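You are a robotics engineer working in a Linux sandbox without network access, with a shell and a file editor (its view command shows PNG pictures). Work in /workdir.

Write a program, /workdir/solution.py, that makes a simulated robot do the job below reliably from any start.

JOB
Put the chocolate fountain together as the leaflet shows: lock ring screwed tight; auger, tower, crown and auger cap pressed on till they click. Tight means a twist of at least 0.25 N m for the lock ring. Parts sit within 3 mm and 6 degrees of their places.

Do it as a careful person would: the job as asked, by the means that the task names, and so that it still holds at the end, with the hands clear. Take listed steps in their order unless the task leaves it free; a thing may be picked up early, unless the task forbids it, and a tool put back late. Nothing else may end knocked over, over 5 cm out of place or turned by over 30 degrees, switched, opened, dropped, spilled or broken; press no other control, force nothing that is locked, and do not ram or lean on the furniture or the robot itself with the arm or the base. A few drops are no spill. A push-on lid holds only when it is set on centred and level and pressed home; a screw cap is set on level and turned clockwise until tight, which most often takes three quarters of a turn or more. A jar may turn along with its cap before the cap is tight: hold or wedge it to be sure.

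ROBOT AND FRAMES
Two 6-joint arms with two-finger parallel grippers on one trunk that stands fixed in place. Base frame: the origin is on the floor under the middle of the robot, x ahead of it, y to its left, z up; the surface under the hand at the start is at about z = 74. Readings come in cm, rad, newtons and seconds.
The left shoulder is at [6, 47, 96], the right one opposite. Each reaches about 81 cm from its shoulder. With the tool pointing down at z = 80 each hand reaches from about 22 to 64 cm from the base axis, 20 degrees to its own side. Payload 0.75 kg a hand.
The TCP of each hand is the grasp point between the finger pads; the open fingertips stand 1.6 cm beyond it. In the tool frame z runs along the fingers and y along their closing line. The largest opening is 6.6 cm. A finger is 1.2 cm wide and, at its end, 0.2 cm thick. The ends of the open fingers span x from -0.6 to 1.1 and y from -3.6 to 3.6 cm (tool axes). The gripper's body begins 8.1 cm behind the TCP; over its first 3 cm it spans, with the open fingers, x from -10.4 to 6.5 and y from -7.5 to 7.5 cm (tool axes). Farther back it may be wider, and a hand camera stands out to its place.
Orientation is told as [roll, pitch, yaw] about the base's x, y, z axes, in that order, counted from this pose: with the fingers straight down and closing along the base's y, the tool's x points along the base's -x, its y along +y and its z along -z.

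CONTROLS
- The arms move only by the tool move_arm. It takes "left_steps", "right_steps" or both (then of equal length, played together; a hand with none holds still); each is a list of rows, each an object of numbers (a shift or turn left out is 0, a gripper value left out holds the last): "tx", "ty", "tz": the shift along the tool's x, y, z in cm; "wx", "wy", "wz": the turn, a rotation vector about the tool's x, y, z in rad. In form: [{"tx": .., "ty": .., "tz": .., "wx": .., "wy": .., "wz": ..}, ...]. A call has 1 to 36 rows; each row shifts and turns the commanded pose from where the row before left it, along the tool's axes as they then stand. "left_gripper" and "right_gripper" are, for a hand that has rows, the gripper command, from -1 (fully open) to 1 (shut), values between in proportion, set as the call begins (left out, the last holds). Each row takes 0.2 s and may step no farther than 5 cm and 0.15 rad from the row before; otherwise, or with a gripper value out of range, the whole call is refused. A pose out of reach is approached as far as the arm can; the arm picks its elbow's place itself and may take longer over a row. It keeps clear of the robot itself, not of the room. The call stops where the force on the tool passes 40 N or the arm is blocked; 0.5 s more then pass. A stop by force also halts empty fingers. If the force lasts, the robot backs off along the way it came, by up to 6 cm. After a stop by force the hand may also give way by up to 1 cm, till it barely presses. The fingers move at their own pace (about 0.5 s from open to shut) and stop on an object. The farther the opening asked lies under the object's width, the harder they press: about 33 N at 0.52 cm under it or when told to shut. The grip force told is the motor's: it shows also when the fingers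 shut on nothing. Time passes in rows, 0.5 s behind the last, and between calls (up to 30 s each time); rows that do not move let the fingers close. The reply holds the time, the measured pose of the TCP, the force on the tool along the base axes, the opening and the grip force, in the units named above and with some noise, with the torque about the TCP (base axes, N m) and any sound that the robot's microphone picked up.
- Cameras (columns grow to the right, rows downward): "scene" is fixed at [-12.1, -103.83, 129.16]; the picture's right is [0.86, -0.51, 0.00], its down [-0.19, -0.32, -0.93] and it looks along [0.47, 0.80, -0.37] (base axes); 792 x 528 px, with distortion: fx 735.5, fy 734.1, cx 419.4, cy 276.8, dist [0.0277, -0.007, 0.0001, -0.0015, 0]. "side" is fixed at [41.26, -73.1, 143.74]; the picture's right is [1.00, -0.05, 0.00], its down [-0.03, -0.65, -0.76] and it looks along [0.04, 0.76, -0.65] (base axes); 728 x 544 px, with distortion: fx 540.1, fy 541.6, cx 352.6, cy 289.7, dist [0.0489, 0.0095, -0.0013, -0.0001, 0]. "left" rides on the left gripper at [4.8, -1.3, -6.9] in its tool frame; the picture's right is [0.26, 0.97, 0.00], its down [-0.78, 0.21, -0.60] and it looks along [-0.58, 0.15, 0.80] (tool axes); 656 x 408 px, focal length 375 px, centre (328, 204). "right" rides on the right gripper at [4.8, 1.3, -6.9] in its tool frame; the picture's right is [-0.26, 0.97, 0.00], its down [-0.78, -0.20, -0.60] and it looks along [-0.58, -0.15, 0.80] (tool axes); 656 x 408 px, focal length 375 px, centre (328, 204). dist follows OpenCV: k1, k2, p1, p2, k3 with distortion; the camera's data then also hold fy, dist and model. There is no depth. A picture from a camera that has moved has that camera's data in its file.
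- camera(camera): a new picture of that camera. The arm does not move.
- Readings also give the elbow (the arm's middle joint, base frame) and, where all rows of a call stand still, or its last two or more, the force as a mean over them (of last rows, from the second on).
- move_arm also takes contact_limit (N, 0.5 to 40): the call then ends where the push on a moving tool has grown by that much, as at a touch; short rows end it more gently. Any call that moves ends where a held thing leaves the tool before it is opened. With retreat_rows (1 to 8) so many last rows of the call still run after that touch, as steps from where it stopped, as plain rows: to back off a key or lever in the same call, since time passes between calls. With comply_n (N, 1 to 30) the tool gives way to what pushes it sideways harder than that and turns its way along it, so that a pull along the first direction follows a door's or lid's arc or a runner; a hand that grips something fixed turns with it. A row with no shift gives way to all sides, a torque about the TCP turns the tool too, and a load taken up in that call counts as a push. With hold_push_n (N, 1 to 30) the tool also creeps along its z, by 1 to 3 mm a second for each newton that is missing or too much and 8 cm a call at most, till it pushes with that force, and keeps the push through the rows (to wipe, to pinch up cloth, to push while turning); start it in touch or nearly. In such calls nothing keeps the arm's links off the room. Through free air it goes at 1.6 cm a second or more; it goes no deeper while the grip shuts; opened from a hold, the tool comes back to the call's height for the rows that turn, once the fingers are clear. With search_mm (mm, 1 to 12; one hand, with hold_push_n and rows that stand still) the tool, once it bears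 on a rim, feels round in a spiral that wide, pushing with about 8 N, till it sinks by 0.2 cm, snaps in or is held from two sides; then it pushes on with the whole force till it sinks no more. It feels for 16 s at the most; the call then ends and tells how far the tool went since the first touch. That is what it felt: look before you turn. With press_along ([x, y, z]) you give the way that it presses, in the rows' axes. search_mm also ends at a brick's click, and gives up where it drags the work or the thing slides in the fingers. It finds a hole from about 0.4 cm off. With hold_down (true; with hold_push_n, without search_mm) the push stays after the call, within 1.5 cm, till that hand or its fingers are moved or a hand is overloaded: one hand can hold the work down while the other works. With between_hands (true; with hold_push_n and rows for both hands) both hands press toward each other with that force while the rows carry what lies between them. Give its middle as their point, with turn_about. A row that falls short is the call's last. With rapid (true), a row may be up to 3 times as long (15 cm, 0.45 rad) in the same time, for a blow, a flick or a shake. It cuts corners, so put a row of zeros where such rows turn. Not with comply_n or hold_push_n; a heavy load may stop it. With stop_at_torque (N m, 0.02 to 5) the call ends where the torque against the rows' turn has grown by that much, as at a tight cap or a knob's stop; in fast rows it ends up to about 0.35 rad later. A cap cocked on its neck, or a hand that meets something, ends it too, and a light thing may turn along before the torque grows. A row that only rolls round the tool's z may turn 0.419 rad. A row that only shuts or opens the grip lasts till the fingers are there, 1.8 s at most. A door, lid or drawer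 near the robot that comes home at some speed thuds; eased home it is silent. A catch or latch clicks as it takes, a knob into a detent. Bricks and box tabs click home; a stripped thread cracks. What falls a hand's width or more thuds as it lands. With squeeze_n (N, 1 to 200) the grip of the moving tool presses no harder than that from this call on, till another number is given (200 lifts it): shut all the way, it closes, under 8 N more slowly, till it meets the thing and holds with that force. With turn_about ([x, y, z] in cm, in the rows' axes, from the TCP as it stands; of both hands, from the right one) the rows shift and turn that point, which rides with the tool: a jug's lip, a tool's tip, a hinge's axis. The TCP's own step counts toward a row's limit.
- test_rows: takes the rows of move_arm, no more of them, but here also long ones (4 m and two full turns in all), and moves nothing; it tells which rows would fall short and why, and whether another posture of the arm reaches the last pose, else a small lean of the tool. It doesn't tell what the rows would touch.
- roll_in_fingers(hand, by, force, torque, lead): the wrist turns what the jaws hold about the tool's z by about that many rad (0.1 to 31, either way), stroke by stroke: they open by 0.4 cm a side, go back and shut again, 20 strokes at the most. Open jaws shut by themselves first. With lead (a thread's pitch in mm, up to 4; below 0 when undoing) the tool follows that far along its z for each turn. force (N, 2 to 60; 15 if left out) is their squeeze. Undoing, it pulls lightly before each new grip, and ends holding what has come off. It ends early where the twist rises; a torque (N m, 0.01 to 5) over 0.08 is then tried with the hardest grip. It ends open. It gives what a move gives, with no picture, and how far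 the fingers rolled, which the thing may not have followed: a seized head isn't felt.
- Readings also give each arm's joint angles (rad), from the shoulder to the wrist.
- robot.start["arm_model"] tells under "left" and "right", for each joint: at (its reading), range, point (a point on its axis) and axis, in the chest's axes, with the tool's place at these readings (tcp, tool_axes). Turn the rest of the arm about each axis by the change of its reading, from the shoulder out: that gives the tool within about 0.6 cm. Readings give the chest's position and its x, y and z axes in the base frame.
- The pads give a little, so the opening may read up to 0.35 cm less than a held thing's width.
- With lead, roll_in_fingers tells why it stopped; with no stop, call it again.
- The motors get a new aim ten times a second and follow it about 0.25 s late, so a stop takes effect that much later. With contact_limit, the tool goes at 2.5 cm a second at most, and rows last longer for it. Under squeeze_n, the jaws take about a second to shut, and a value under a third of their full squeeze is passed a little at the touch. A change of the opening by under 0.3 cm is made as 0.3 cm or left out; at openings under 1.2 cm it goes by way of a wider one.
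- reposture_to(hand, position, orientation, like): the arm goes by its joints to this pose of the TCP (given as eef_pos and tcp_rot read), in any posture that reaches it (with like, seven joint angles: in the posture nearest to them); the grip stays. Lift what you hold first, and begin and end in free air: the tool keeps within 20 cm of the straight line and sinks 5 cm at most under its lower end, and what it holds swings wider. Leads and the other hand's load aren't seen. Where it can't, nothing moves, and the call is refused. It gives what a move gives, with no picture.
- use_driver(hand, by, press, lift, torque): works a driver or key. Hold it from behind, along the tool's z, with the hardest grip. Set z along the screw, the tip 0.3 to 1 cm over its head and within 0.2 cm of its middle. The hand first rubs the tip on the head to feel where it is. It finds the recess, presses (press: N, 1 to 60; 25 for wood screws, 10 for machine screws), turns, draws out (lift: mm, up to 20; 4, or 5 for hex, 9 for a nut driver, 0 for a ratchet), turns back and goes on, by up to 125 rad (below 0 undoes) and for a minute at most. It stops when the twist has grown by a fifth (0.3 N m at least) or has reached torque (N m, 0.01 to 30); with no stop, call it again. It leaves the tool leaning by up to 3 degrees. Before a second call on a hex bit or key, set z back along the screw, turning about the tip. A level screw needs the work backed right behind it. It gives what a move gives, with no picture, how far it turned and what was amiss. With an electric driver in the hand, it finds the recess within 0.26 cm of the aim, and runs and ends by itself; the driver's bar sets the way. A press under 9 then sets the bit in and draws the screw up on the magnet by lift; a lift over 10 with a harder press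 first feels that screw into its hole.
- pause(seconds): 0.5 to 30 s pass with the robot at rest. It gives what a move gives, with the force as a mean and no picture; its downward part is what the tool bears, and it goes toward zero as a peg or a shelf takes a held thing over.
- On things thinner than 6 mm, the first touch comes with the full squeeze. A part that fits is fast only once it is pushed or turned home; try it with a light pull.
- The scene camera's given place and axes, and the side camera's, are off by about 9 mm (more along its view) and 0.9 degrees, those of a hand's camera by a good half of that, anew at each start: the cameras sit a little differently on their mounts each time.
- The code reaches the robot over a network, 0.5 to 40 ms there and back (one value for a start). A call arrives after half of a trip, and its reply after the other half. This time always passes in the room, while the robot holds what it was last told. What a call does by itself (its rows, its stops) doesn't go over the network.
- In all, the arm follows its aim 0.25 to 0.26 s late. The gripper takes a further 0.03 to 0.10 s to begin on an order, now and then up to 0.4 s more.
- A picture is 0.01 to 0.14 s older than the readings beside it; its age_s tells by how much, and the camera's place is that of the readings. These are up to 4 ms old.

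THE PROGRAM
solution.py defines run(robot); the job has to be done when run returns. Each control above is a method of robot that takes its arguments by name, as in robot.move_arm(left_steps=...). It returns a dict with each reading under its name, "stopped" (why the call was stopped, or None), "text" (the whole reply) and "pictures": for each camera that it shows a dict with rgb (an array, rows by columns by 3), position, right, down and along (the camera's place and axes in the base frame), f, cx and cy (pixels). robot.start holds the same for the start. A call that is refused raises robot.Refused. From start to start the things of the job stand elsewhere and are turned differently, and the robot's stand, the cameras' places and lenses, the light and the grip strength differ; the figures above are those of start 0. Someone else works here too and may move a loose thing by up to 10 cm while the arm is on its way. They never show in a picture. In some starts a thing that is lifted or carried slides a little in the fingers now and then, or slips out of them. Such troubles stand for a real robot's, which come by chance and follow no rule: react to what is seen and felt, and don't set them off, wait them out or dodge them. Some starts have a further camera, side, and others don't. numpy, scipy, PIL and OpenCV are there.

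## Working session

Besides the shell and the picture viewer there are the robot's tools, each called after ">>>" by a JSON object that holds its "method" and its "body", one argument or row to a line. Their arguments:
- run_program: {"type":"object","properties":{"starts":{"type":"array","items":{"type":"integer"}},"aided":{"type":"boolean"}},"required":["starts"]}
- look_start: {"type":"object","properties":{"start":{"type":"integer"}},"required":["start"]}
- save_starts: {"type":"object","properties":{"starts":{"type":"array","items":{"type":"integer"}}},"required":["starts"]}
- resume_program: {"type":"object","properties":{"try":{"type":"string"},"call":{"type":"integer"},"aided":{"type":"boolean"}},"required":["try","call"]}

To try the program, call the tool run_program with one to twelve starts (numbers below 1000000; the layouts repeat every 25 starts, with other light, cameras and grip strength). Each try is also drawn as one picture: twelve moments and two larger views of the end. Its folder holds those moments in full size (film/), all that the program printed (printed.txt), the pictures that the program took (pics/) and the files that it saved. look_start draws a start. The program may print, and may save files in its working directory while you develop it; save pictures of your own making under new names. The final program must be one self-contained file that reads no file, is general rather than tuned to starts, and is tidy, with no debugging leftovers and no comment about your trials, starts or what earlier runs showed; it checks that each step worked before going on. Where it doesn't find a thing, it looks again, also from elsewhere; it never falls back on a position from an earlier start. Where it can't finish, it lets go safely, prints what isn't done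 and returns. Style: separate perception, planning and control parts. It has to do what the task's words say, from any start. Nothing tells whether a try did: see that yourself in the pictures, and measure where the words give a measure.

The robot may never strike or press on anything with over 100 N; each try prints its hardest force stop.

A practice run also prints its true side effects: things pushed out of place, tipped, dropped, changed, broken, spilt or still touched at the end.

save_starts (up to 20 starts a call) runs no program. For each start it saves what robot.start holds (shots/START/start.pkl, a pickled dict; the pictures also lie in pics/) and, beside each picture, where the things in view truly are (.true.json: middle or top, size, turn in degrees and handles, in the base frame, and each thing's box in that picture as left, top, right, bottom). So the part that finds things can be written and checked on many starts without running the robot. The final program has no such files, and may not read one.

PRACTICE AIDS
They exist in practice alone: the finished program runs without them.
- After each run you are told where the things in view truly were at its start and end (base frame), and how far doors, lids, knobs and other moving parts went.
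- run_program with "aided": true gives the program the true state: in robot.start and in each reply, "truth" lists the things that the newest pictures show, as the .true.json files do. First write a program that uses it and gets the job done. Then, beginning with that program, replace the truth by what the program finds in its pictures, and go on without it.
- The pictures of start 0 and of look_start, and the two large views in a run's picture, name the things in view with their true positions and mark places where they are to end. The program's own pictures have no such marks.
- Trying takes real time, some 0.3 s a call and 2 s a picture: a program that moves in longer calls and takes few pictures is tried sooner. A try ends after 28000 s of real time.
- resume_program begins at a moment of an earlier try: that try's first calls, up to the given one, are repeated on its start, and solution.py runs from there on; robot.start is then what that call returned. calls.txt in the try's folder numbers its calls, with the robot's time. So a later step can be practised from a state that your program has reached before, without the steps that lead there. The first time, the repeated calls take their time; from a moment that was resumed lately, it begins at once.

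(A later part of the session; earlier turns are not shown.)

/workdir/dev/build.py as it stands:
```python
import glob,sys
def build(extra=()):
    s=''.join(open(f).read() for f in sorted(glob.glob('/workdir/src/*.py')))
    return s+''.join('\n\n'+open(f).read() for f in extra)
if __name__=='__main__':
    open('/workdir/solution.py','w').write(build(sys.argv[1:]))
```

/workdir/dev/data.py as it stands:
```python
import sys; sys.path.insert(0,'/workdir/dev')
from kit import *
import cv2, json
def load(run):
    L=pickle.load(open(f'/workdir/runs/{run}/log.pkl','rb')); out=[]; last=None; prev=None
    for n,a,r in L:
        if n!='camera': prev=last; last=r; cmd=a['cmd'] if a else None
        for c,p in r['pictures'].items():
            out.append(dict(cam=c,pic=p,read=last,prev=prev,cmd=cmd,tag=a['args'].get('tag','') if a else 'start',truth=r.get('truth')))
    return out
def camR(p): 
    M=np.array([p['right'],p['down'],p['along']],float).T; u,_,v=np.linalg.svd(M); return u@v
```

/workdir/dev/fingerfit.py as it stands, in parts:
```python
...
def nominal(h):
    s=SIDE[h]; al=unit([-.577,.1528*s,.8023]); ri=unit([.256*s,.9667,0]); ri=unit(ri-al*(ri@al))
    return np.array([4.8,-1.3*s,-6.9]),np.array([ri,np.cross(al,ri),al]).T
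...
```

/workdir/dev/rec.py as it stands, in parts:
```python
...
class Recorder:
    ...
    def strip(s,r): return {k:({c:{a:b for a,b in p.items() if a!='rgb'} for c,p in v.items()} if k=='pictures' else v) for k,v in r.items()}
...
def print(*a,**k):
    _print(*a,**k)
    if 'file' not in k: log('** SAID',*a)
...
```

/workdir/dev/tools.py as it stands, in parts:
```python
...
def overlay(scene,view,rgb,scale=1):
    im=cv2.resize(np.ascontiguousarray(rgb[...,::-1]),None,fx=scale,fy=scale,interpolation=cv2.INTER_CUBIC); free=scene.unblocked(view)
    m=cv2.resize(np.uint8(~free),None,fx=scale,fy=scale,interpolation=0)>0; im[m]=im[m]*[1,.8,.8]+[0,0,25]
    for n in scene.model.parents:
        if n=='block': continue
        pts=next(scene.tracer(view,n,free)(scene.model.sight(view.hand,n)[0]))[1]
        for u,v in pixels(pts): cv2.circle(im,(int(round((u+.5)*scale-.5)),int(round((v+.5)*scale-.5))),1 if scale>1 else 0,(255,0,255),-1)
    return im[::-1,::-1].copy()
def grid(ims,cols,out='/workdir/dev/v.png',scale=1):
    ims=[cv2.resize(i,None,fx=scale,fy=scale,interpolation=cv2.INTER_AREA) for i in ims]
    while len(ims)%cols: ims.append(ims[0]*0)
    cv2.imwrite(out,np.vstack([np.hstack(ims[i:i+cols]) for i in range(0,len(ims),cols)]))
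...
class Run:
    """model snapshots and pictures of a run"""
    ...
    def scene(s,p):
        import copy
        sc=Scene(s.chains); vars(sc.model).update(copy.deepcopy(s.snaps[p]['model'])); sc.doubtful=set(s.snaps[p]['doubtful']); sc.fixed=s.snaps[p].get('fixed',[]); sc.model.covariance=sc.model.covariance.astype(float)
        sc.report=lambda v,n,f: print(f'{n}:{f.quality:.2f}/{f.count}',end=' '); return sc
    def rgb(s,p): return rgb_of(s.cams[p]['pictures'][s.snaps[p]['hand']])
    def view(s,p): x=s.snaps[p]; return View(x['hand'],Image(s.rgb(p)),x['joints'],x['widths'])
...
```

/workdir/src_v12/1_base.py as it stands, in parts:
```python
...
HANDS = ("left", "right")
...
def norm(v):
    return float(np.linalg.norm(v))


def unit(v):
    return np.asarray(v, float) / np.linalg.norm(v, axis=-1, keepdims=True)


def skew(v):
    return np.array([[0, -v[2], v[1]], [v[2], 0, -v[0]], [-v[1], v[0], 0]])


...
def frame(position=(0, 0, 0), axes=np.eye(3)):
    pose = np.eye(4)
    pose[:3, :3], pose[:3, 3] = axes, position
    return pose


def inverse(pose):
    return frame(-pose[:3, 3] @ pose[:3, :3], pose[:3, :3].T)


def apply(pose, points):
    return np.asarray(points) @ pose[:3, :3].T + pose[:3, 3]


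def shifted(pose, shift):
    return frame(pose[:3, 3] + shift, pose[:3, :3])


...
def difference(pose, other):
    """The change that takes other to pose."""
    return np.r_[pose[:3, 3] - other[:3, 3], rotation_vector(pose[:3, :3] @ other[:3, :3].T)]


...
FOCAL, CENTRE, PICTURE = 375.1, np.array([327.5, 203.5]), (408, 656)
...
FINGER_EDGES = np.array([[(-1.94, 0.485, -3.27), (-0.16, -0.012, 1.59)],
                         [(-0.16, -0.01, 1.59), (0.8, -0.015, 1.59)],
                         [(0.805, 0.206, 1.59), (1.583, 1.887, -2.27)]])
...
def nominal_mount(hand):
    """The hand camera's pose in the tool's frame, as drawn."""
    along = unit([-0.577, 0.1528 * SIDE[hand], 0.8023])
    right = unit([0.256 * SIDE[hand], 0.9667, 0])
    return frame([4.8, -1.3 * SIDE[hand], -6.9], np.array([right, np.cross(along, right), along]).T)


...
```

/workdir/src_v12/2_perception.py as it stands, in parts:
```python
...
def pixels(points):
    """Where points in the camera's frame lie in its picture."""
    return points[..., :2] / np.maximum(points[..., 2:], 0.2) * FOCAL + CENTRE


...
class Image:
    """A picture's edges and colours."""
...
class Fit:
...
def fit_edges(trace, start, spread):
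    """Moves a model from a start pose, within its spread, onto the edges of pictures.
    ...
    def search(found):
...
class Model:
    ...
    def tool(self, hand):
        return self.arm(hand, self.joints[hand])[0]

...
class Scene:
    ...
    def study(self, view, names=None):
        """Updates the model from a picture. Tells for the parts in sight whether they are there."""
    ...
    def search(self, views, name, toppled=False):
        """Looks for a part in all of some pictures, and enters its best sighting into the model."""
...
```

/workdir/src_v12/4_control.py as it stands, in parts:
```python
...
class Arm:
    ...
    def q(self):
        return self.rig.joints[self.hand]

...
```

```bash
cd /workdir; cat dev/tools.py | head -70; cat dev/bench.py; cat dev/vis.py | head -40
```

```text
import sys; sys.path.insert(0,'/workdir/dev')
from build import build
exec(compile(build(),'/workdir/dev/_sol.py','exec')); open('/workdir/dev/_sol.py','w').write(build())
import pickle,time
np.set_printoptions(linewidth=200,suppress=True,precision=2)
TN={'fountain base':'base','fountain basin':'basin','fountain tower':'tower','fountain crown':'crown','auger block':'block'}
def truths(truth):
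    w={}
    for t in truth:
        n=TN.get(t['name'],t['name'])
        if n in SHAPES:
            y,ti=np.radians([t['yaw'],t['tilt']]); a=np.array([np.cos(y)*np.sin(ti),np.sin(y)*np.sin(ti),np.cos(ti)])
            w[n]=frame(np.array(t['centre'])-a*t['size'][2]/2,rotation_onto(Z,a))
    return w
def rpose(r,h): return frame(r[h+'_eef_pos'],Rotation.from_euler('xyz',r[h+'_tcp_rot']).as_matrix()@DOWNWARD)
def rq(chains,r): return {h:chains[h].refined(np.delete(r[h+'_joint angles'],2),rpose(r,h)) for h in HANDS}
def overlay(scene,view,rgb,scale=1):
    im=cv2.resize(np.ascontiguousarray(rgb[...,::-1]),None,fx=scale,fy=scale,interpolation=cv2.INTER_CUBIC); free=scene.unblocked(view)
    m=cv2.resize(np.uint8(~free),None,fx=scale,fy=scale,interpolation=0)>0; im[m]=im[m]*[1,.8,.8]+[0,0,25]
    for n in scene.model.parents:
        if n=='block': continue
        pts=next(scene.tracer(view,n,free)(scene.model.sight(view.hand,n)[0]))[1]
        for u,v in pixels(pts): cv2.circle(im,(int(round((u+.5)*scale-.5)),int(round((v+.5)*scale-.5))),1 if scale>1 else 0,(255,0,255),-1)
    return im[::-1,::-1].copy()
def grid(ims,cols,out='/workdir/dev/v.png',scale=1):
    ims=[cv2.resize(i,None,fx=scale,fy=scale,interpolation=cv2.INTER_AREA) for i in ims]
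    while len(ims)%cols: ims.append(ims[0]*0)
    cv2.imwrite(out,np.vstack([np.hstack(ims[i:i+cols]) for i in range(0,len(ims),cols)]))
def classes(rgb):
    c=Image(rgb).colours; im=np.zeros_like(rgb)+np.uint8([90,0,90])
    for k,col in(('steel',(200,200,200)),('black',(0,0,0)),('table',(0,160,0)),('maroon',(0,0,120)),('gold',(0,200,255)),('red',(0,0,255))): im[c[k]]=col
    return im[::-1,::-1].copy()
import glob,json,os
def load(run):
    L=pickle.load(open(f'/workdir/runs/{run}/log.pkl','rb'))
    files=sorted(glob.glob(f'/workdir/runs/{run}/pics/*.png'),key=lambda f:int(os.path.basename(f).split('_')[0]))
    first=[f for f in files if os.path.basename(f).startswith('000_')]; files=[f for f in files if f not in first]
    files=files[len(files)-sum(n=='camera' and not isinstance(r,str) for n,k,r in L):]
    for name,kw,r in L:
        if name=='start':
            for c,p in r.get('pictures',{}).items():
                if c in HANDS: p['file']=f'/workdir/runs/{run}/pics/000_{c}.png'
        if name=='camera' and not isinstance(r,str) and files: r['pictures'][kw['camera']]['file']=files.pop(0)
    return L
def rgb_of(p): return cv2.imread(p['file'])[...,::-1].copy()
class Replay:
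    """serves the recorded replies in order"""
    class Refused(Exception): pass
    class End(BaseException): pass
    def __init__(s,run,until=10**9):
        s.L=load(run); s.i=0; s.p=-1; s.until=until; s.start=s.fill(s.L[0][2])
    def fill(s,r):
        r=dict(r); r['pictures']={c:dict(p,rgb=rgb_of(p)) if 'file' in p else p for c,p in r.get('pictures',{}).items()}; return r
    def __getattr__(s,name):
        def g(**kw):
            s.i+=1
            if s.i>=len(s.L) or s.i>s.until: raise s.End()
            n,k,r=s.L[s.i]
            if n!=name: print('replay differs at',s.i,n,name); raise s.End()
            if isinstance(r,str): raise s.Refused(r)
            s.p+=name=='camera'
            return s.fill(r)
        return g
def true_start(run):
    k=int(run.split('start')[1])%25; t=[]
    for f in glob.glob(f'/workdir/shots/{k}/**/*.true.json',recursive=True):
        j=json.load(open(f)); t+=j if isinstance(j,list) else j['things']
    return truths(t)

class Run:
"""bench.py TAG: per-view spotting over the surveys of runs"""
import os; os.environ['OMP_NUM_THREADS']=os.environ['OPENBLAS_NUM_THREADS']='1'
from tools import *
from multiprocessing import Pool
cv2.setNumThreads(1)
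RUNS=['023_start1','023_start2','023_start3','023_start4','024_start5','025_start6','025_start7','025_start8','025_start9','025_start10','025_start11']+os.environ.get('MORE','').split()
NAMES=sys.argv[2:] or [n for n in SHAPES if n!='block']
def one(run):
    R=StateRun(run,'basin'); out=[]
    for p in range(16):
        v=R.view(p); T=R.truth(p)
        for n in NAMES:
            sc=R.scene(p); sc.model.moved_to(v.joints); free=sc.unblocked(v); m=sc.model
            true=apply(T[n],SHAPES[n].middle) if n in T else None
            for o in list(SHAPES)[list(SHAPES).index(n):]:
                if o!='block' or n=='auger': m.parents.pop(o,None)
            t=time.process_time(); f=sc.spot(v,n,free); t=time.process_time()-t
            cam=m.camera(v.hand)
            vis=0 if true is None else lookup(free,pixels(apply(inverse(cam)@(T[n] if n!='tower' else frame(true-SHAPES[n].middle*[1,1,1]*0,np.eye(3)*0.3)),SHAPES[n].inside))).mean()
            got=None if f is None else apply(cam@f[2].pose,SHAPES[n].middle)
            out.append((run,p,n,vis,None if f is None else f[0],None if got is None else 99 if true is None else norm((got-true)[:2]),t))
    return out
if __name__=='__main__':
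    res=sum(Pool(2).map(one,RUNS,1),[]); pickle.dump(res,open(f'bench_{sys.argv[1]}.pkl','wb'))
    for n in NAMES:
        r=[x for x in res if x[2]==n]; vis=[x for x in r if x[3]>.8]; ok=lambda x:x[5] is not None and x[5]<2.5
        print(f'{n:13s} visible {len(vis)} found {sum(map(ok,vis))} all found {sum(map(ok,r))} false {[(x[0][9:],x[1],round(float(x[4]),2)) for x in r if x[5] is not None and not ok(x)]} t {np.mean([x[6] for x in r]):.2f} per run',[sum(ok(x) for x in r if x[0]==k) for k in RUNS])
from data import *
TABLE=74.0
UP=np.array([0,0,1.])
def dome(r0,z0,r1,n=7,bulge=0.45):
    u=np.linspace(0,1,n+1)[1:-1]; return [(r0+(r1-r0)*a, z0*(1-a*(1-bulge)-bulge*a*a),0) for a in u]
def tier(R,rc,ri,H,zc):
    return [(ri,zc-.2,1),(ri,H,1),(rc,H,1),(rc,zc,1)]+dome(rc,zc,R)+[(R,0,1),(R-.3,0,0)]
# clockwise (r,z,sharp): outward normal is to the left of travel
PROFILES={
 'base':[(0,8.7,0),(.48,8.7,0),(.48,9.85,1),(.62,10,1),(.92,10,1),(1.03,9.88,1),(1.03,8.8,1),(1.4,8.7,1),(1.4,7.4,0),(1.4,6,1),(5.2,6,1),(5.2,5.8,1),(6.2,5.5,0),(6.9,4.9,0),(7.15,4.2,0),(7.5,.4,1),(7.3,0,0),(0,0,0)],
 'basin':[(1.55,0,1),(1.55,.3,1),(5.3,.3,1),(8.5,2.6,1),(8.5,4,1),(8.8,4,1),(8.8,2.5,1),(5.5,0,1)],
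 'seal':[(1.55,0,1),(1.55,.8,1),(2.3,.8,1),(2.3,0,1)],
 'lock':[(1.45,0,1),(1.45,1.4,1),(2.45,1.4,1),(2.45,0,1)],
 'cap':[(0,1.8,0),(1.0,1.8,0),(1.18,1.72,0),(1.25,1.55,0),(1.25,0,1),(0,0,0)],
 'large':tier(6.8,2.45,2.15,3.5,2.5),'medium':tier(5.35,2.1,1.8,3.1,2.1),'small':tier(4.0,1.8,1.5,2.7,1.7),
 'crown':[(1.35,0,1),(1.35,1,0),(1.05,1,1),(1.05,1.2,1),(2.45,1.9,1),(2.45,2.6,1),(2.7,2.6,1),(2.7,1.8,1),(1.7,1.0,1),(1.7,0,1)],
 'tower':[(1.1,0,1),(1.1,13.5,1),(1.35,13.5,1),(1.35,11,1),(1.7,11,1),(1.7,8,1),(2.05,8,1),(2.05,4.6,1),(2.45,4.6,1),(2.45,0,1)],
}
NAMES={'fountain base':'base','fountain basin':'basin','sealing ring':'seal','large tier':'large','medium tier':'medium','small tier':'small','lock ring':'lock','fountain tower':'tower','fountain crown':'crown','auger cap':'cap','auger':'auger','auger block':'block'}
def axes(a):
    x=unit(np.cross([0,1.,0] if abs(a[1])<.9 else [1.,0,0],a)); return np.array([x,np.cross(a,x),a]).T
def contour(prof,c,spacing):
    """c camera in part frame -> rows (i0,i1,u,phi,kind)"""
    V=prof[:,:2]; W=np.roll(V,-1,0); D=W-V; Ln=np.linalg.norm(D,axis=1); N=np.c_[-D[:,1],D[:,0]]/Ln[:,None]
    rho=np.hypot(c[0],c[1]); p0=np.arctan2(c[1],c[0]); out=[]
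    for i,(r,z,sharp) in enumerate(prof):
        j=(i+1)%len(V)
        if r>0:
            ph=np.linspace(0,2*np.pi,max(12,int(2*np.pi*r/spacing)),endpoint=False)
            fa,fb=[(N[k,0]*(rho*np.cos(ph)-r)+N[k,1]*(c[2]-z))>0 for k in(i-1,i)]
            convex=D[i-1,0]*D[i,1]-D[i-1,1]*D[i,0]<0
            keep=((fa!=fb)&convex)|((fa&fb)&bool(sharp))
            out+=[(i,i,0,p0+a,0 if s else 1) for a,s in zip(ph[keep],(fa!=fb)[keep])]
        if N[i,0]>.05:
            cs=(N[i,0]*r-N[i,1]*(c[2]-z))/(N[i,0]*rho)
            if abs(cs)<1:
                n=max(1,int(Ln[i]/spacing))
                out+=[(i,j,(k+.5)/n,p0+sg*np.arccos(cs),0) for k in range(n) for sg in(1,-1)]
    return np.array(out).reshape(-1,5)
def points(prof,C):
```

```bash
cd /workdir; sed -n '/^class Run/,$p' dev/tools.py; sed -n 476,578p src/2_perception.py; grep -n "slipped out" -B22 -A8 src/5_job.py; sed -n '/^class Step/,/^# =====/p' src/3_planning.py | head -90
```

```text
class Run:
    """model snapshots and pictures of a run"""
    def __init__(s,run):
        s.L=load(run); s.cams=[r for n,k,r in s.L if n=='camera']; s.snaps={x['p']:x for x in pickle.load(open(f'/workdir/runs/{run}/models.pkl','rb'))}
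        s.chains={h:Chain(h,s.L[0][2]) for h in HANDS}
    def scene(s,p):
        import copy
        sc=Scene(s.chains); vars(sc.model).update(copy.deepcopy(s.snaps[p]['model'])); sc.doubtful=set(s.snaps[p]['doubtful']); sc.fixed=s.snaps[p].get('fixed',[]); sc.model.covariance=sc.model.covariance.astype(float)
        sc.report=lambda v,n,f: print(f'{n}:{f.quality:.2f}/{f.count}',end=' '); return sc
    def rgb(s,p): return rgb_of(s.cams[p]['pictures'][s.snaps[p]['hand']])
    def view(s,p): x=s.snaps[p]; return View(x['hand'],Image(s.rgb(p)),x['joints'],x['widths'])
    def truth(s,p): return truths(s.cams[p].get('truth',[]))
def crop(sc,view,rgb,point,half,scale):
    u,v=pixels(apply(inverse(sc.model.camera(view.hand)),point)); u,v=int(655-u),int(407-v); im=np.pad(overlay(sc,view,rgb,scale),((600,600),(600,600),(0,0)))
    raw=np.pad(cv2.resize(np.ascontiguousarray(rgb[::-1,::-1,::-1]),None,fx=scale,fy=scale,interpolation=cv2.INTER_CUBIC),((600,600),(600,600),(0,0)))
    f=lambda a: a[600+(v-half[1])*scale:600+(v+half[1])*scale,600+(u-half[0])*scale:600+(u+half[0])*scale]
    return f(raw),f(im)
def scatter(x,y,c,title,size=250):
    im=np.full((size,size,3),255,np.uint8); lx,hx,ly,hy=min(x.min(),0),max(x.max(),0),min(y.min(),0),max(y.max(),0)
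    f=lambda a,b:(int(10+(a-lx)/(hx-lx+1e-9)*(size-20)),int(size-10-(b-ly)/(hy-ly+1e-9)*(size-40)))
    cv2.line(im,f(lx,0),f(hx,0),(200,200,200)); cv2.line(im,f(0,ly),f(0,hy),(200,200,200))
    for a,b,k in zip(x,y,c): cv2.circle(im,f(a,b),2,(0,0,255) if k>.1 else (255,0,0) if k<-.1 else (120,120,120),-1)
    cv2.putText(im,f'{title} x{lx:.1f}..{hx:.1f} y{ly:.2f}..{hy:.2f}',(2,14),0,.42,(0,0,0)); return im
class StateRun(Run):
    """pictures of a run with the model as it was at the start of a step"""
    def __init__(s,run,step):
        s.L=load(run); s.chains={h:Chain(h,s.L[0][2]) for h in HANDS}; s.cams=[]; s.snaps={}; last=s.L[0][2]
        st=pickle.load(open(f'/workdir/runs/{run}/state_{step.replace(" ","_")}.pkl','rb'))
        for n,k,r in s.L:
            if isinstance(r,str): continue
            if n=='camera':
                s.snaps[len(s.cams)]=dict(hand=k['camera'],joints=rq(s.chains,last),widths={h:last[h+'_width'] for h in HANDS},model=st['model'],doubtful=st['scene']['doubtful'],fixed=st['scene']['fixed']); s.cams.append(r)
            else: last=r

    def __init__(self, chains):
        self.model, self.terrain = Model(chains), Terrain()
        self.doubtful, self.fallen, self.fixed = set(), set(), []

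    def trusted(self):
        """The parts whose places are not in doubt."""
        return [name for name, parent in self.model.parents.items() if not {name, parent} & self.doubtful]

    def robot_solids(self, hand, width):
        tool, places = self.model.arm(hand, self.model.joints[hand])
        forearm = frame(places[4], rotation_onto(Z, unit(places[2] - places[4])))
        return ([apply(tool, solid) for solid in fingers(width) + GRIPPER]
                + [apply(forearm, slab((-3.2, 3.2), (-3.2, 3.2), (-2, 32)))])

    def unblocked(self, view):
        """The pixels that neither hand covers."""
        into_camera = inverse(self.model.camera(view.hand))
        own = [apply(self.model.tool(view.hand), solid) for solid in fingers(view.widths[view.hand])]
        mask = np.zeros(PICTURE, np.uint8)
        for solid in own + self.robot_solids(OTHER[view.hand], view.widths[OTHER[view.hand]]):
            near, far = apply(into_camera, solid)
            points = np.vstack([near + u * (far - near) for u in np.linspace(0, 1, 21)])
            uv = np.clip(pixels(points[points[:, 2] > 0.8]), -5000, 5000)
            if len(uv) > 2:
                cv2.fillConvexPoly(mask, cv2.convexHull(np.round(uv).astype(np.int32)), 1)
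        mask[:2], mask[-2:], mask[:, :2], mask[:, -2:] = 1, 1, 1, 1
        return cv2.dilate(mask, np.ones((9, 9), np.uint8)) == 0

    def tracer(self, view, name, free):
        """A function that gives a part's visible edges at a pose in the camera's frame."""
        shape, into_camera = SHAPES[name], inverse(self.model.camera(view.hand))
        others = [(SHAPES[other], into_camera @ self.model.pose(other)) for other in self.trusted() if other != name]
        squash, holder = np.eye(4), self.model.parents.get(name)
        if name == "sealing ring" and holder in HANDS:
            across = self.model.local(name)[1, :3]
            squash[:3, :3] -= max(0.0, 0.98 - view.widths[holder] / (2 * shape.radius)) * np.outer(across, across)

        def trace(pose):
            pose = pose @ squash
            eye = np.linalg.inv(pose)[:3, 3]
            points, tangents = shape.contour(eye, spacing_for(name, pose))
            inside = apply(pose, points)
            keep = lookup(free, pixels(inside)) & (inside[:, 2] > 1)
            keep[keep] = ~shape.hides(points[keep], eye, 0.15)
            rays = unit(inside)
            for other, place in others:
                near = keep & (np.linalg.norm(rays @ skew(apply(place, other.middle)), axis=1) < other.size)
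                if near.any():
                    back = inverse(place)
                    keep[near] = ~other.hides(apply(back, inside[near]), back[:3, 3], 0.05)
            yield view.image, inside[keep], tangents[keep] @ pose[:3, :3].T
        return trace

    def outlook(self, hand, q, widths, names):
        """The shares of some parts' edges that a hand's camera would see at joint readings q."""
        joints = self.model.joints
        self.model.joints = {**joints, hand: q}
        view = View(hand, None, self.model.joints, widths)
        free, shares = self.unblocked(view), []
        for name in names:
            pose = inverse(self.model.camera(hand)) @ self.model.pose(name)
            whole = len(SHAPES[name].contour(inverse(pose)[:3, 3], spacing_for(name, pose))[0])
            shares.append(len(next(self.tracer(view, name, free)(pose))[1]) / whole)
        self.model.joints = joints
        return np.array(shares)

    def disturbance(self, name):
        """How a part may have moved unnoticed, in its parent's frame."""
        parent, local = self.model.parents[name], self.model.local(name)
        if parent in HANDS:
            return self.about_grip(local, spread_of((0.4, 0.05, 0.4), (0.03, 0.12, 0.03)))
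        if parent == "base":
            return spread_of((0.1, 0.1, 0.4), 0.04)
        return spread_of((0.4, 0.4, 0.01), (0.01, 0.01, 0.06) if abs(local[2, 2]) < 0.5 else
                         0.03 if name == "auger" else 0.002)

    def upsets(self, hand, name):
        """How a part may have moved before a hand's camera: on its own, with the base, or as a laden arm yields."""
        model, loose = self.model, "base" if name in self.fixed else name
        whole = model.padded(loose, self.disturbance(loose))
        if loose == "base" and model.held(hand):
            whole += model.padded(hand, np.diag(model.YIELD ** 2))
        if model.parents[name] == OTHER[hand]:
            whole += model.padded(OTHER[hand], np.diag(model.YIELD ** 2))
        return whole

    @staticmethod
    def about_grip(local, spread):
        """A spread of shifts and turns about the fingertips, as one about the held part's origin."""
        lever = np.eye(6)
        lever[:3, 3:] = -skew(local[:3, 3] - Z)
        return lever @ spread @ lever.T

    def coloured(self, view, name, pose, free, unseen=1.0):
        """The shares of a part's unblocked pixels that are not table, and that have its colour."""
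        uv = pixels(apply(pose, SHAPES[name].inside))
        uv = uv[lookup(free, uv)]
        if len(uv) < 4:
            return unseen, unseen
        colours = view.image.colours
        return 1 - lookup(colours["table"], uv).mean(), lookup(colours[SHAPES[name].colour], uv).mean()

1-
2-
3-# ======================================================================================
4-# The job
5-# ======================================================================================
6-
7-class Scout:
8-    """Takes the arms about the room and looks with their cameras."""
9-
10-    def __init__(self, rig, planner):
11-        self.rig, self.planner = rig, planner
12-        self.scene, self.model, self.arms = rig.scene, rig.model, rig.arms
13-
14-    def feel(self):
15-        """Notices a part that has left the fingers."""
16-        for hand, arm in self.arms.items():
17-            name = self.model.held(hand)
18-            if name and not arm.holds(next(step.grip for step in STEPS if step.name == name)):
19-                self.scene.lose(name)
20:                raise Setback(f"the {name} has slipped out of the fingers")
21-
22-    def look(self, hand, names=None):
23-        self.feel()
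24-        return self.scene.study(self.rig.view(hand), names)
25-
26-    def room(self, hand, **options):
27-        return Room(self.scene, hand, [self.arms[OTHER[hand]].q], **options)
28-
class Step:
    """A step of the leaflet.

    gates are the tight spots on the way down, as (part, height on it).
    shifting holds serve only to move the part about the table.
    """
    name: str
    finish: str
    gates: tuple
    host: str
    seat: float
    holds: tuple
    tilts: tuple
    shut: float = 0.0
    prod: Prod = None
    shifting: tuple = ()

    @property
    def grip(self):
        """The least width of the part between the pads."""
        return self.shut or min(hold.width for hold in self.holds)


STEPS = [
    Step("basin", "rest", (("base", 8.72),), "base", 6.17,
         (Hold(3.4, 0.27, 0.6, 8.665), Hold(3.4, 0.27, 0.6, -8.665)), (0, 10, 20, 30)),
    Step("sealing ring", "rest", (("base", 8.72),), "base", 6.58,
         (Hold(0.5, 4.4, 0.35),), (0, 8, 16, 24, 30), shut=3.85),
    Step("lock ring", "screw", (("base", 8.72),), "base", 7.38,
         (Hold(0.9, 4.92, 0.5),), (0, 8, 16, 24, 30, 35)),
    Step("auger", "click", (("base", 10.0),), "base", 8.6,
         (Hold(15.5, 0.76, 0.6),), (15, 30, 45, 60, 75, 90)),
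    Step("tower", "click", (("auger", 14.3), ("base", 10.0)), "base", 8.8,
         (Hold(5.7, 4.16, 1.2), Hold(6.6, 4.16, 1.2, risk=0.5), Hold(8.5, 3.52, 1.2, risk=4)),
         (45, 55, 65, 75, 90, 105, -60, -75, -90), shifting=(Hold(2.8, 4.84, 1.2, risk=3),)),
    Step("large tier", "rest", (("tower", 5.41),), "tower", 1.96,
         (Hold(3.5, 5.02, 1.0),), (45, 50, 55, 60)),
    Step("medium tier", "rest", (("tower", 9.1),), "tower", 5.85,
         (Hold(3.1, 4.38, 1.0),), (35, 40, 45, 50, 55)),
    Step("small tier", "rest", (("tower", 12.13),), "tower", 9.54,
         (Hold(2.7, 3.72, 1.0),), (20, 30, 40, 45, 50)),
    Step("crown", "click", (("tower", 13.48),), "tower", 12.55,
         (Hold(2.15, 5.36, 0.7), Hold(1.9, 5.36, 0.4, risk=4)), (10, 20, 30, 40, 45, 50), prod=Prod(1.52, 2.9, 0.6)),
    Step("auger cap", "click", (("auger", 16.6),), "auger", 15.6,
         (Hold(1.15, 2.42, 0.55), Hold(0.8, 2.42, 0.5, risk=4)), (10, 20, 30, 40, 45), prod=Prod(1.8, 0.7, 0.0)),
]

OVERVIEWS = {"left": [(30, 44, -35, -28), (50, 44, 25, -18), (50, 34, -15, -8), (54, 34, -45, 2),
                      (42, 24, -65, -18), (26, 34, -65, -8), (30, 34, -60, -28)],
             "right": [(30, -39, -10, -18), (50, -49, 25, -18), (46, -29, -5, -18), (46, -19, 65, 2),
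                       (26, -9, 30, -8), (30, -19, 80, -8), (30, -24, 15, -18)]}
HOME = {"left": (28, 40, -30, -15), "right": (28, -40, 30, -15)}
MIDWAY = (33, 0)
ANY_TILT = (0, 15, 30, 38, 44, 50, 60, 70, 90, 105, 120, 135, 150, 165,
            180, -165, -150, -142, -136, -130, -120, -105, -90)
DETOURS = ((6, 0, 0), (14, 0, 0), (24, 0, 0), (4, 8, 0), (12, 12, 0), (24, 12, 0), (32, 20, 0), (2, 0, 10), (2, 0, 18))
STANDOFF, LIFT, HEADROOM = 6.0, 5.0, 3.0


@dataclass
class Grasp:
    """How a hand takes a part: turned by spin about the part's axis, and coming from an approach posture."""
    cost: float
    hand: str
    hold: Hold
    tilt: float
    spin: float
    posture: np.ndarray
    approach: np.ndarray

    @property
    def rider(self):
        """The part's pose in the tool's frame."""
        return inverse(self.hold.tool(self.tilt))


class Room:
    """What one arm has to keep clear of."""

    FOREARM, THICKNESS = np.linspace(0, 1, 9)[:, None], 3.8

    def __init__(self, scene, hand, others=(), without=()):
        """others are the postures that the other arm is reckoned with."""
        model = scene.model
        self.model, self.terrain, self.hand = model, scene.terrain, hand
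        self.parts = {name: inverse(model.pose(name)) for name, parent in model.parents.items()
                      if parent not in HANDS and name not in without}
        clouds, load = [], model.held(OTHER[hand])
        for q in others:
            tool, forearm = self.limbs(OTHER[hand], q)
```

```bash
cd /workdir; cat > dev/widths.py <<'E'
import glob,re,collections,numpy as np
W=collections.defaultdict(list)
for f in sorted(glob.glob('runs/0[3-7]*/log.txt')):
    L=open(f).read().split('\n')
    for i,l in enumerate(L):
        if 'LIFTED' in l:
            name=re.search(r'LIFTED (.*) planned',l).group(1)
            m=[x for x in L[i-5:i] if ' w ' in x][-1]; q=re.search(name+r':([\d.]+)/(\d+)',L[i-1])
            W[name].append((f.split('/')[1][:3]+'_'+f.split('start')[1].split('/')[0],re.search(r'move (\w)',m).group(1),float(re.search(r' w ([\d.]+)',m).group(1)),q and float(q.group(1)),re.search(r'tilt (-?\d+)',l).group(1),l.split('shift')[1].strip()))
for n,v in W.items():
    w=np.array([x[2] for x in v]); q=np.array([x[3] for x in v if x[3]])
    print(n,len(v),'width pct',np.percentile(w,[0,5,25,50,75,100]).round(2),'quality',np.percentile(q,[0,5,25,50]).round(2))
    if 'tier' in n or n=='tower':
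        for x in sorted(v,key=lambda x:x[2])[:5]: print('    ',*x)
E
python dev/widths.py; cd dev; python - <<'E'
from tools import *
R=Run('075_start130'); ims=[]
for h in HANDS: print(h,difference(R.snaps[200]['model']['mounts'][h],nominal_mount(h)))
for p in (158,159,192,193,226,227):
    sc=R.scene(p); v=R.view(p); sc.study(v,R.snaps[p]['names']); ims.append(overlay(sc,v,R.rgb(p)))
grid(ims,2,'/tmp/o130.png')
E
```

```text
basin 23 width pct [0.1  0.11 0.12 0.12 0.12 0.13] quality [0.81 0.81 0.84 0.85]
sealing ring 23 width pct [3.66 3.68 3.71 3.8  3.86 3.89] quality [0.74 0.78 0.85 0.89]
lock ring 25 width pct [4.82 4.82 4.84 4.86 4.87 4.89] quality [0.8  0.82 0.86 0.88]
auger 12 width pct [0.62 0.63 0.65 0.66 0.67 0.68] quality [0.85 0.88 0.91 0.93]
tower 13 width pct [3.88 3.9  4.   4.06 4.1  4.76] quality [0.77 0.78 0.83 0.85]
     075_130 r 3.88 0.88 -75 (-0.08 -0.36 0.10)
     047_18 r 3.91 0.85 -90 (-0.02 -0.02 -0.29)
     049_18 r 3.96 0.77 -90 (0.08 -0.03 -0.20)
     049_24 r 4.0 0.83 -90 (0.01 0.02 -0.04)
     049_15 r 4.06 0.85 65 (-0.02 -0.00 -0.15)
large tier 12 width pct [4.71 4.78 4.85 4.86 4.88 4.93] quality [0.67 0.67 0.72 0.76]
     075_130 r 4.71 0.67 60 (0.08 -0.10 -0.02)
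     049_19 l 4.84 0.76 55 (0.00 0.05 -0.01)
     047_18 l 4.85 0.76 55 (0.07 0.06 -0.06)
     049_18 l 4.85 0.77 55 (0.09 0.03 0.01)
     047_20 r 4.86 0.8 60 (0.03 -0.01 0.03)
medium tier 16 width pct [4.   4.15 4.21 4.25 4.26 4.27] quality [0.7  0.72 0.76 0.78]
     075_130 r 4.0 0.76 55 (0.27 -0.41 -0.12)
     049_18 l 4.2 0.79 50 (0.08 0.03 -0.09)
     047_20 r 4.21 0.74 55 (0.07 -0.06 0.10)
     049_16 r 4.21 0.77 55 (-0.03 -0.10 0.07)
     049_19 r 4.21 0.82 55 (0.09 -0.05 -0.01)
small tier 17 width pct [3.22 3.51 3.58 3.6  3.61 3.63] quality [0.6  0.68 0.82 0.94]
     075_130 r 3.22 0.6 50 (0.67 -0.11 -0.81)
     047_20 r 3.58 0.95 15 (-0.00 0.01 -0.03)
     047_20 r 3.58 0.89 44 (0.07 -0.01 -0.05)
     047_20 r 3.58 0.94 38 (0.08 -0.01 -0.01)
     049_15 r 3.58 0.78 45 (0.03 0.01 0.01)
crown 10 width pct [5.23 5.23 5.24 5.28 5.28 5.28] quality [0.81 0.82 0.84 0.86]
auger cap 8 width pct [2.34 2.34 2.35 2.35 2.37 2.41] quality [1. 1. 1. 1.]
left [-0.59 -0.31  0.47  0.   -0.   -0.01]
right [-1.23 -0.27  0.86  0.    0.   -0.  ]
```

View /tmp/o130.png

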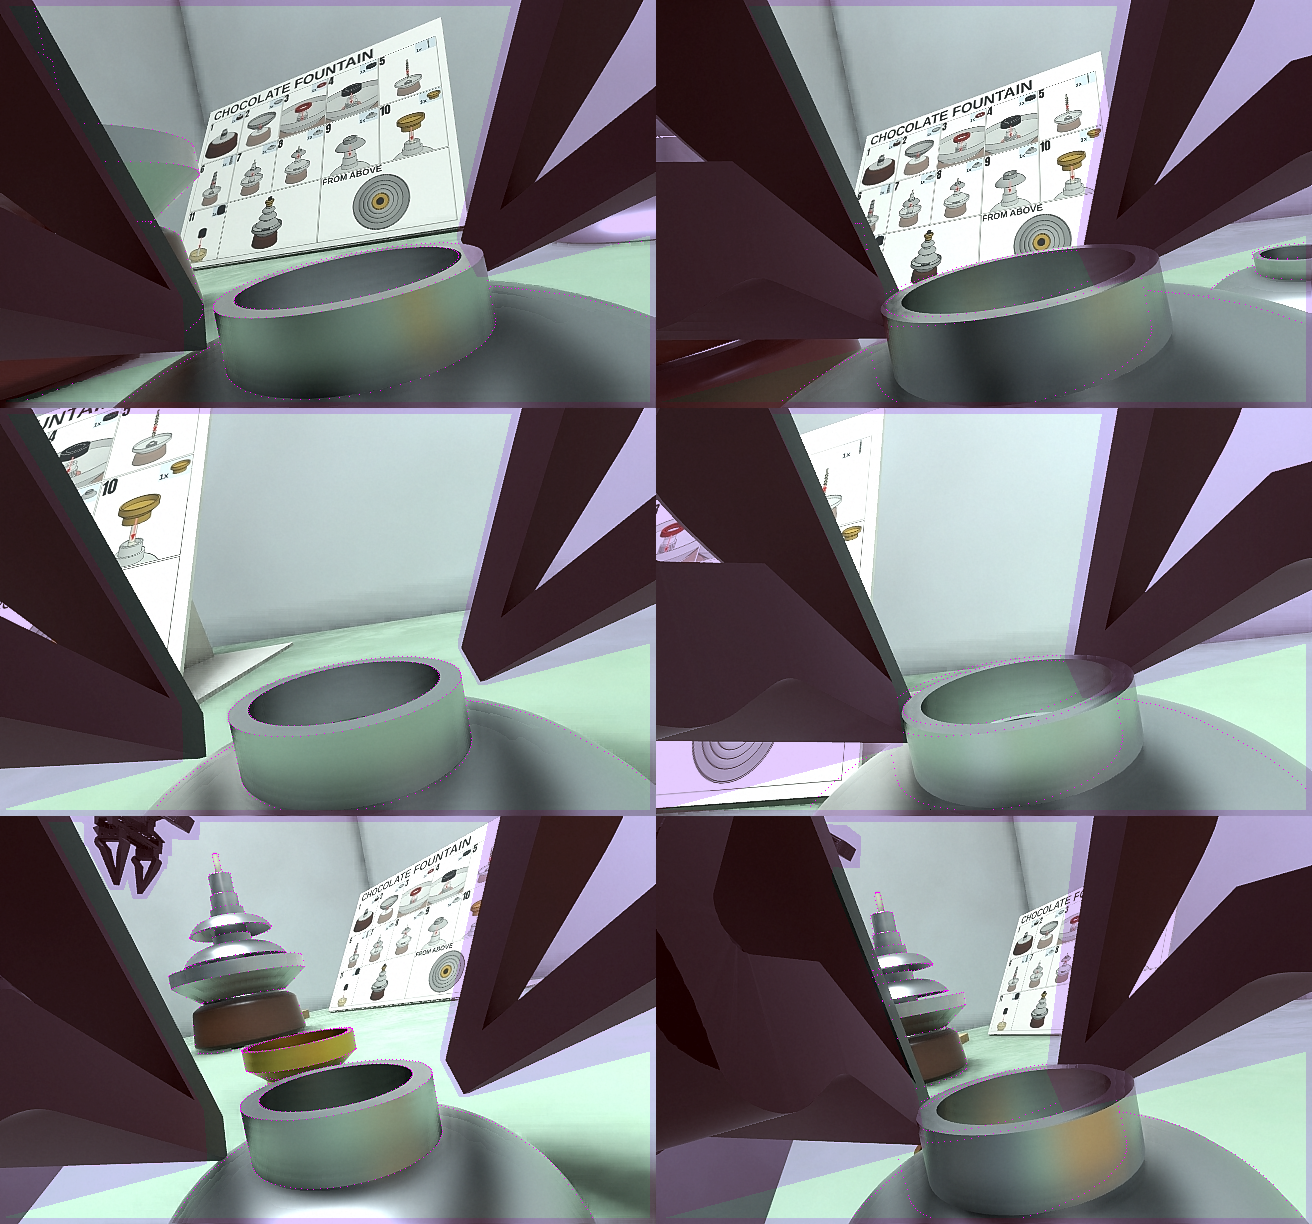

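```bash
cd /workdir; grep -n "measure_mount" -B14 -A14 src/5_job.py; grep -n "FINGER_EDGES" -B8 -A22 src/1_base.py | head -80; grep -n "def nominal_mount" -A10 src/1_base.py; sed -n 200,262p src/2_perception.py; nproc
```

```text
58-        arm = self.arms[hand]
59-        for goal in (backed(arm.pose, STANDOFF), shifted(arm.pose, Z * LIFT), backed(arm.pose, STANDOFF / 2)):
60-            if self.model.line(hand, arm.q, None, goal, 1.2):
61-                return arm.slide(None, goal, free=False)
62-
63-    def survey(self):
64-        """Looks the table over, and calibrates the cameras and the arms on what they see."""
65-        views = []
66-        for hand in HANDS:
67-            self.arms[hand].swing(self.planner.overhead(hand, HOME[hand]))
68-        for hand in HANDS:
69-            for spot in OVERVIEWS[hand] + [HOME[hand]]:
70-                self.arms[hand].swing(self.planner.overhead(hand, spot))
71-                views.append(self.rig.view(hand))
72:            self.model.mounts[hand] = measure_mount(hand, [(view.image, view.widths[hand]) for view in views[-7::2]])
73-        self.scene.take_stock(views)
74-        self.model.moved_to(self.rig.joints)
75-
76-    def vantages(self, target, distance, elevations):
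77-        """Takes the empty hands in turn to places, well apart, from which they see a point."""
78-        hands, taken = [hand for hand in HANDS if not self.model.held(hand)], []
79-        options = [(cost, hand, q, bearing) for hand in hands for cost, q, bearing
80-                   in self.planner.viewpoints(hand, target, distance, elevations, Room(self.scene, hand))]
81-        for _, hand, q, bearing in sorted(options, key=lambda option: option[0]):
82-            if all(np.cos(bearing - other) < 0.6 for other in taken) and self.approach(hand, q):
83-                taken.append(bearing)
84-                yield hand
85-
86-    def approach(self, hand, q):
264-
265-# ======================================================================================
266-# The robot's build
267-# ======================================================================================
268-
269-FOCAL, CENTRE, PICTURE = 375.1, np.array([327.5, 203.5]), (408, 656)
270-OPENING = 6.6
271-FINGERTIP = 1.6
272:FINGER_EDGES = np.array([[(-1.94, 0.485, -3.27), (-0.16, -0.012, 1.59)],
273-                         [(-0.16, -0.01, 1.59), (0.8, -0.015, 1.59)],
274-                         [(0.805, 0.206, 1.59), (1.583, 1.887, -2.27)]])
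275-FINGER = np.array([[(-0.16, 0, 1.6), (0.8, 0, 1.6), (0.8, 0.2, 1.6), (-0.16, 0.2, 1.6)],
276-                   [(-2.6, 0.6, -5), (3.2, 0.6, -5), (2.9, 3.0, -5), (-2.0, 3.0, -5)]])
277-
278-
279-def slab(x, y, z):
280-    return np.array([[(x[0], y[0], level), (x[1], y[0], level), (x[1], y[1], level), (x[0], y[1], level)]
281-                     for level in z], float)
282-
283-
284-GRIPPER = [slab((-2.6, 3.0), (-6.3, 6.3), (-5, -8)), slab((-2.8, 2.8), (-7.5, 7.5), (-8, -11.3)),
285-           slab((4.0, 6.5), (-2.6, 2.6), (-6.2, -9.5)), slab((-11, -6), (-2.6, 2.6), (-9.5, -13.6)),
286-           slab((-6, 3.2), (-3, 3), (-11.3, -14.5)), slab((-3, 3), (-3.2, 3.2), (-14.5, -22))]
287-
288-
289-def fingers(width):
290-    return [FINGER * [1, side, 1] + side * Y * width / 2 for side in (1, -1)]
291-
292-
293-def shell(solid, spacing):
294-    """Points that cover a solid given as two facing quadrilaterals."""
309:def nominal_mount(hand):
310-    """The hand camera's pose in the tool's frame, as drawn."""
311-    along = unit([-0.577, 0.1528 * SIDE[hand], 0.8023])
312-    right = unit([0.256 * SIDE[hand], 0.9667, 0])
313-    return frame([4.8, -1.3 * SIDE[hand], -6.9], np.array([right, np.cross(along, right), along]).T)
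314-
315-
316-class Chain:
317-    """Kinematics of one arm."""
318-
319-    UPPER_ARM, FOREARM, HAND = np.array([5.955, 0, 30.0]), 30.0, 19.97

class Model:
    """Kalman filter over the errors of both arms and the poses of the parts.

    An arm's errors are its joints' offsets, its foot's shift and tilt, an offset of the tool and
    some play that changes as it moves. A part rides on the table (None), on a hand or on the base.
    """

    ARM = np.r_[[0.03] * 6, [0.35] * 3, [0.005] * 2, [0.1] * 3, [0.003] * 3, [0.04] * 3, [0.0015] * 3]
    YIELD = np.r_[[0] * 17, [0.2] * 3, [0.01] * 3]  # the play of an arm that bears on something

    def __init__(self, chains):
        self.chains = chains
        self.mounts = {hand: nominal_mount(hand) for hand in HANDS}
        self.slots = {hand: np.arange(23) + 23 * i for i, hand in enumerate(HANDS)}
        self.slots.update({name: np.arange(6) + 46 + 6 * i for i, name in enumerate(SHAPES)})
        self.state = np.zeros(46 + 6 * len(SHAPES))
        self.covariance = np.zeros((len(self.state),) * 2)
        self.parents, self.anchors, self.joints = {}, {}, {}
        self.prior, self.sightings = None, []
        for hand in HANDS:
            self.reset(hand, np.diag(self.ARM ** 2))

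    def reset(self, name, covariance):
        slot = self.slots[name]
        self.covariance[slot], self.covariance[:, slot] = 0, 0
        self.loosen(name, covariance)

    def padded(self, name, covariance):
        """The covariance of an arm or a part as one of the whole state."""
        whole = np.zeros_like(self.covariance)
        whole[np.ix_(self.slots[name], self.slots[name])] = covariance
        return whole

    def loosen(self, name, covariance):
        self.covariance, self.sightings = self.covariance + self.padded(name, covariance), []

    def moved_to(self, joints):
        """Takes note of new joint readings; what was known of the play fades with the way gone."""
        for hand, q in joints.items():
            kept = np.exp(-norm(q - self.joints.get(hand, q)) / 0.3)
            if kept == 1:
                continue
            play = self.slots[hand][17:]
            self.state[play] *= kept
            self.covariance[play] *= kept
            self.covariance[:, play] *= kept
            self.loosen(hand, np.diag((1 - kept ** 2) * (self.ARM * np.r_[[0.01] * 17, [1] * 6]) ** 2))
        self.joints = dict(joints)

    def _errors(self, hand):
        e, shoulder = self.state[self.slots[hand]], self.chains[hand].shoulder
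        foot = nudged(frame(shoulder), np.r_[e[6:11], 0]) @ frame(-shoulder)
        return e[:6], foot, nudged(frame(), e[11:17] + e[17:])

    def arm(self, hand, q):
        """The tool's true pose and the joints' places at joint readings q."""
        offsets, foot, tool = self._errors(hand)
        pose, places, _ = self.chains[hand].forward(q + offsets)
        return foot @ pose @ tool, apply(foot, places)

    def tool(self, hand):
        return self.arm(hand, self.joints[hand])[0]
2
```

```bash
cd /workdir/dev; cat > mounts.py <<'E'
import os; os.environ['OMP_NUM_THREADS']=os.environ['OPENBLAS_NUM_THREADS']='1'
from tools import *
from multiprocessing import Pool
cv2.setNumThreads(1)
def survey_pics(d):
    fs=sorted(glob.glob(d+'/pics/*.png'),key=lambda f:int(os.path.basename(f).split('_')[0])); fs=[f for f in fs if not os.path.basename(f).startswith('000_')][:16]
    if len(fs)==16 and all('left' in os.path.basename(f) for f in fs[:8]) and all('right' in os.path.basename(f) for f in fs[8:]): return {'left':fs[:8],'right':fs[8:]}
RUNS={}
for d in sorted(glob.glob('/workdir/runs/0[2-7]*')):
    p=survey_pics(d)
    if p: RUNS[int(d.split('start')[1])]=p
def tracer(shots):
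    def trace(tool):
        for image, width in shots:
            points, tangents = [], []
            for side, (a, b) in itertools.product((1, -1), FINGER_EDGES):
                a, b = (end * [1, side, 1] + side * Y * width / 2 for end in (a, b))
                along = np.linspace(0.12, 0.88, 8) if norm(b - a) < 2 else np.linspace(0.04, 0.96, 22)
                points.append(a + along[:, None] * (b - a))
                tangents.append(np.tile(unit(b - a), (len(along), 1)))
            points, tangents = apply(tool, np.vstack(points)), np.vstack(tangents) @ tool[:3, :3].T
            inside = (abs(pixels(points) - CENTRE) < CENTRE - 4).all(1)
            yield image, points[inside], tangents[inside]
    return trace
def shots_of(s,h): return [(Image(cv2.imread(f)[...,::-1].copy()),6.6) for f in RUNS[s][h][-7::2]]
def one(s):
    out=[]
    for h in HANDS:
        trace=tracer(shots_of(s,h)); nominal=inverse(nominal_mount(h))
        lever = np.block([[np.eye(3), -skew(nominal[:3, 3])], [np.zeros((3, 3)), np.eye(3)]])
        spread = lever @ np.diag([0.4, 0.4, 0.7, 0.007, 0.007, 0.007]) ** 2 @ lever.T
        fits=[fit_edges(trace,shifted(nominal,[0,0,d]),spread) for d in (0,-1,1,-2,2)]
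        b=max(filter(None,fits),key=lambda f:f.quality)
        out.append((s,h,b.quality,difference(inverse(nominal_mount(h))@inverse(b.pose),frame()),[round(float(f.quality),2) for f in fits]))
    return out
if __name__=='__main__':
    res=sum(Pool(2).map(one,sorted(RUNS),1),[]); pickle.dump(res,open('mounts_old.pkl','wb'))
    print(len(res))
    for r in sorted(res,key=lambda r:r[2])[:22]: print(r[0],r[1],'%.2f'%r[2],r[3]*[1,1,1,57,57,57],r[4])
    A=np.array([r[3] for r in res if r[2]>0.9])*[1,1,1,57,57,57]; print(len(A),'mean',A.mean(0),'sd',A.std(0),'max',abs(A).max(0))
E
time python mounts.py
```

```text
182
130 right 0.81 [ 0.05  0.5   1.44  0.06 -0.14 -0.19] [0.38, 0.81, 0.43, 0.81, 0.7]
58 right 0.98 [ 0.56  0.69 -0.77 -0.26 -0.35  0.04] [0.98, 0.98, 0.98, 0.85, 0.98]
57 right 0.98 [ 0.43  0.32  0.73 -0.28  0.03 -0.1 ] [0.98, 0.98, 0.34, 0.98, 0.63]
93 right 0.98 [ 0.    0.   -0.92  0.15 -0.41  0.27] [0.98, 0.98, 0.98, 0.25, 0.98]
65 left 0.98 [ 0.51  0.42  0.92  0.45 -0.48  0.32] [0.98, 0.98, 0.65, 0.98, 0.5]
63 left 0.98 [-0.2   0.59  0.87 -0.19  0.98  0.45] [0.98, 0.98, 0.64, 0.98, 0.28]
40 right 0.98 [-0.07  0.64  0.55  0.41 -0.61 -0.2 ] [0.98, 0.98, 0.62, 0.98, 0.62]
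71 right 0.99 [-0.31  0.68 -0.13 -0.16 -0.51  0.29] [0.99, 0.99, 0.99, 0.99, 0.66]
44 left 0.99 [ 0.06 -0.45 -0.55  0.08  0.13  0.07] [0.99, 0.93, 0.99, 0.43, 0.99]
46 right 0.99 [-0.16  0.2  -0.68 -0.41 -0.24  0.29] [0.99, 0.99, 0.99, 0.27, 0.99]
98 right 0.99 [-0.19  0.27 -0.48 -0.01 -0.53  0.33] [0.98, 0.99, 0.98, 0.52, 0.99]
77 left 0.99 [ 0.44 -0.06  0.56  0.02  0.39 -0.17] [0.99, 0.99, 0.67, 0.99, 0.49]
59 right 0.99 [-0.2  -0.09  0.33 -0.13  0.04 -0.45] [0.99, 0.99, 0.99, 0.64, 0.99]
94 right 0.99 [-0.15  0.68  0.41 -0.27 -0.28  0.28] [0.99, 0.99, 0.98, 0.99, 0.5]
55 right 0.99 [-0.48  0.18 -0.48 -0.21 -0.34  0.08] [0.99, 0.99, 0.99, 0.5, 0.99]
77 right 0.99 [-0.27  0.65 -0.23 -0.07 -0.28  0.33] [0.99, 0.99, 0.99, 0.83, 0.51]
18 right 0.99 [-0.11 -0.07 -0.17  0.23  0.26  0.56] [0.99, 0.99, 0.99, 0.7, 0.96]
62 right 0.99 [ 0.4   0.65  0.13  0.68  0.38 -0.08] [0.99, 0.99, 0.99, 0.82, 0.18]
89 right 0.99 [-0.22  0.02 -0.18 -0.03 -0.08 -0.12] [0.99, 0.99, 0.99, 0.52, 0.72]
48 right 0.99 [ 0.61  0.47 -0.39  0.   -0.63 -0.28] [0.99, 0.99, 0.99, 0.82, 0.99]
114 right 0.99 [ 0.21  0.21 -0.01 -0.11  0.01  0.01] [0.99, 0.99, 0.99, 0.99, 0.44]
75 left 0.99 [0.59 0.67 0.98 0.12 0.89 0.45] [0.99, 0.99, 0.6, 0.99, 0.47]
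181 mean [-0.02  0.07  0.08  0.01 -0.01  0.02] sd [0.29 0.32 0.59 0.27 0.36 0.31] max [0.73 0.69 1.55 0.8  0.98 0.82]
real	0m39.829s
user	1m13.975s
sys	0m2.480s
```

```bash
cd /workdir/dev; cat > m2.py <<'E'
from mounts import *
h='right'; trace=tracer(shots_of(130,h)); nominal=inverse(nominal_mount(h))
lever = np.block([[np.eye(3), -skew(nominal[:3, 3])], [np.zeros((3, 3)), np.eye(3)]])
spread = lever @ np.diag([0.4, 0.4, 0.7, 0.007, 0.007, 0.007]) ** 2 @ lever.T
t=time.time()
for z in (0,-.5,.5,-1,1,-2,2):
    print(z,[round(float(fit_edges(trace,shifted(nominal,[x,y,z]),spread).quality),2) for x in (-.5,0,.5) for y in(-.5,0,.5)])
print(time.time()-t)
b=max((fit_edges(trace,shifted(nominal,[x,y,z]),spread) for x in (-.5,0,.5) for y in(-.5,0,.5) for z in(0,-.5,.5,1,1.5,2)),key=lambda f:f.quality)
print(b.quality,difference(inverse(nominal_mount(h))@inverse(b.pose),frame())*[1,1,1,57,57,57])
ims=[]
for f,(im,p,t) in zip(RUNS[130][h][-7::2],trace(b.pose)):
    im=cv2.imread(f)
    for u,v in pixels(p): cv2.circle(im,(int(round(u)),int(round(v))),1,(255,0,255),-1)
    ims.append(im[::-1,::-1].copy())
grid(ims,2,'/tmp/m130.png')
E
python m2.py
```

```text
0 [1.0, 1.0, 0.49, 1.0, 0.38, 1.0, 0.81, 1.0, 0.13]
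-0.5 [0.81, 1.0, 1.0, 1.0, 0.81, 1.0, 1.0, 1.0, 0.74]
0.5 [1.0, 1.0, 0.52, 0.39, 1.0, 0.71, 0.07, 0.6, 0.64]
-1 [0.81, 0.81, 1.0, 1.0, 0.81, 1.0, 1.0, 1.0, 1.0]
1 [1.0, 0.71, 0.5, 0.35, 0.43, 0.7, 0.53, 0.64, 0.32]
-2 [0.81, 1.0, 0.8, 1.0, 0.81, 0.87, 0.73, 0.69, 0.69]
2 [0.35, 0.5, 0.51, 0.36, 0.7, 0.32, 0.52, 0.65, 0.31]
3.157428503036499
0.9974747474747475 [ 0.44  0.69  0.68 -0.1  -0.87  0.37]
```

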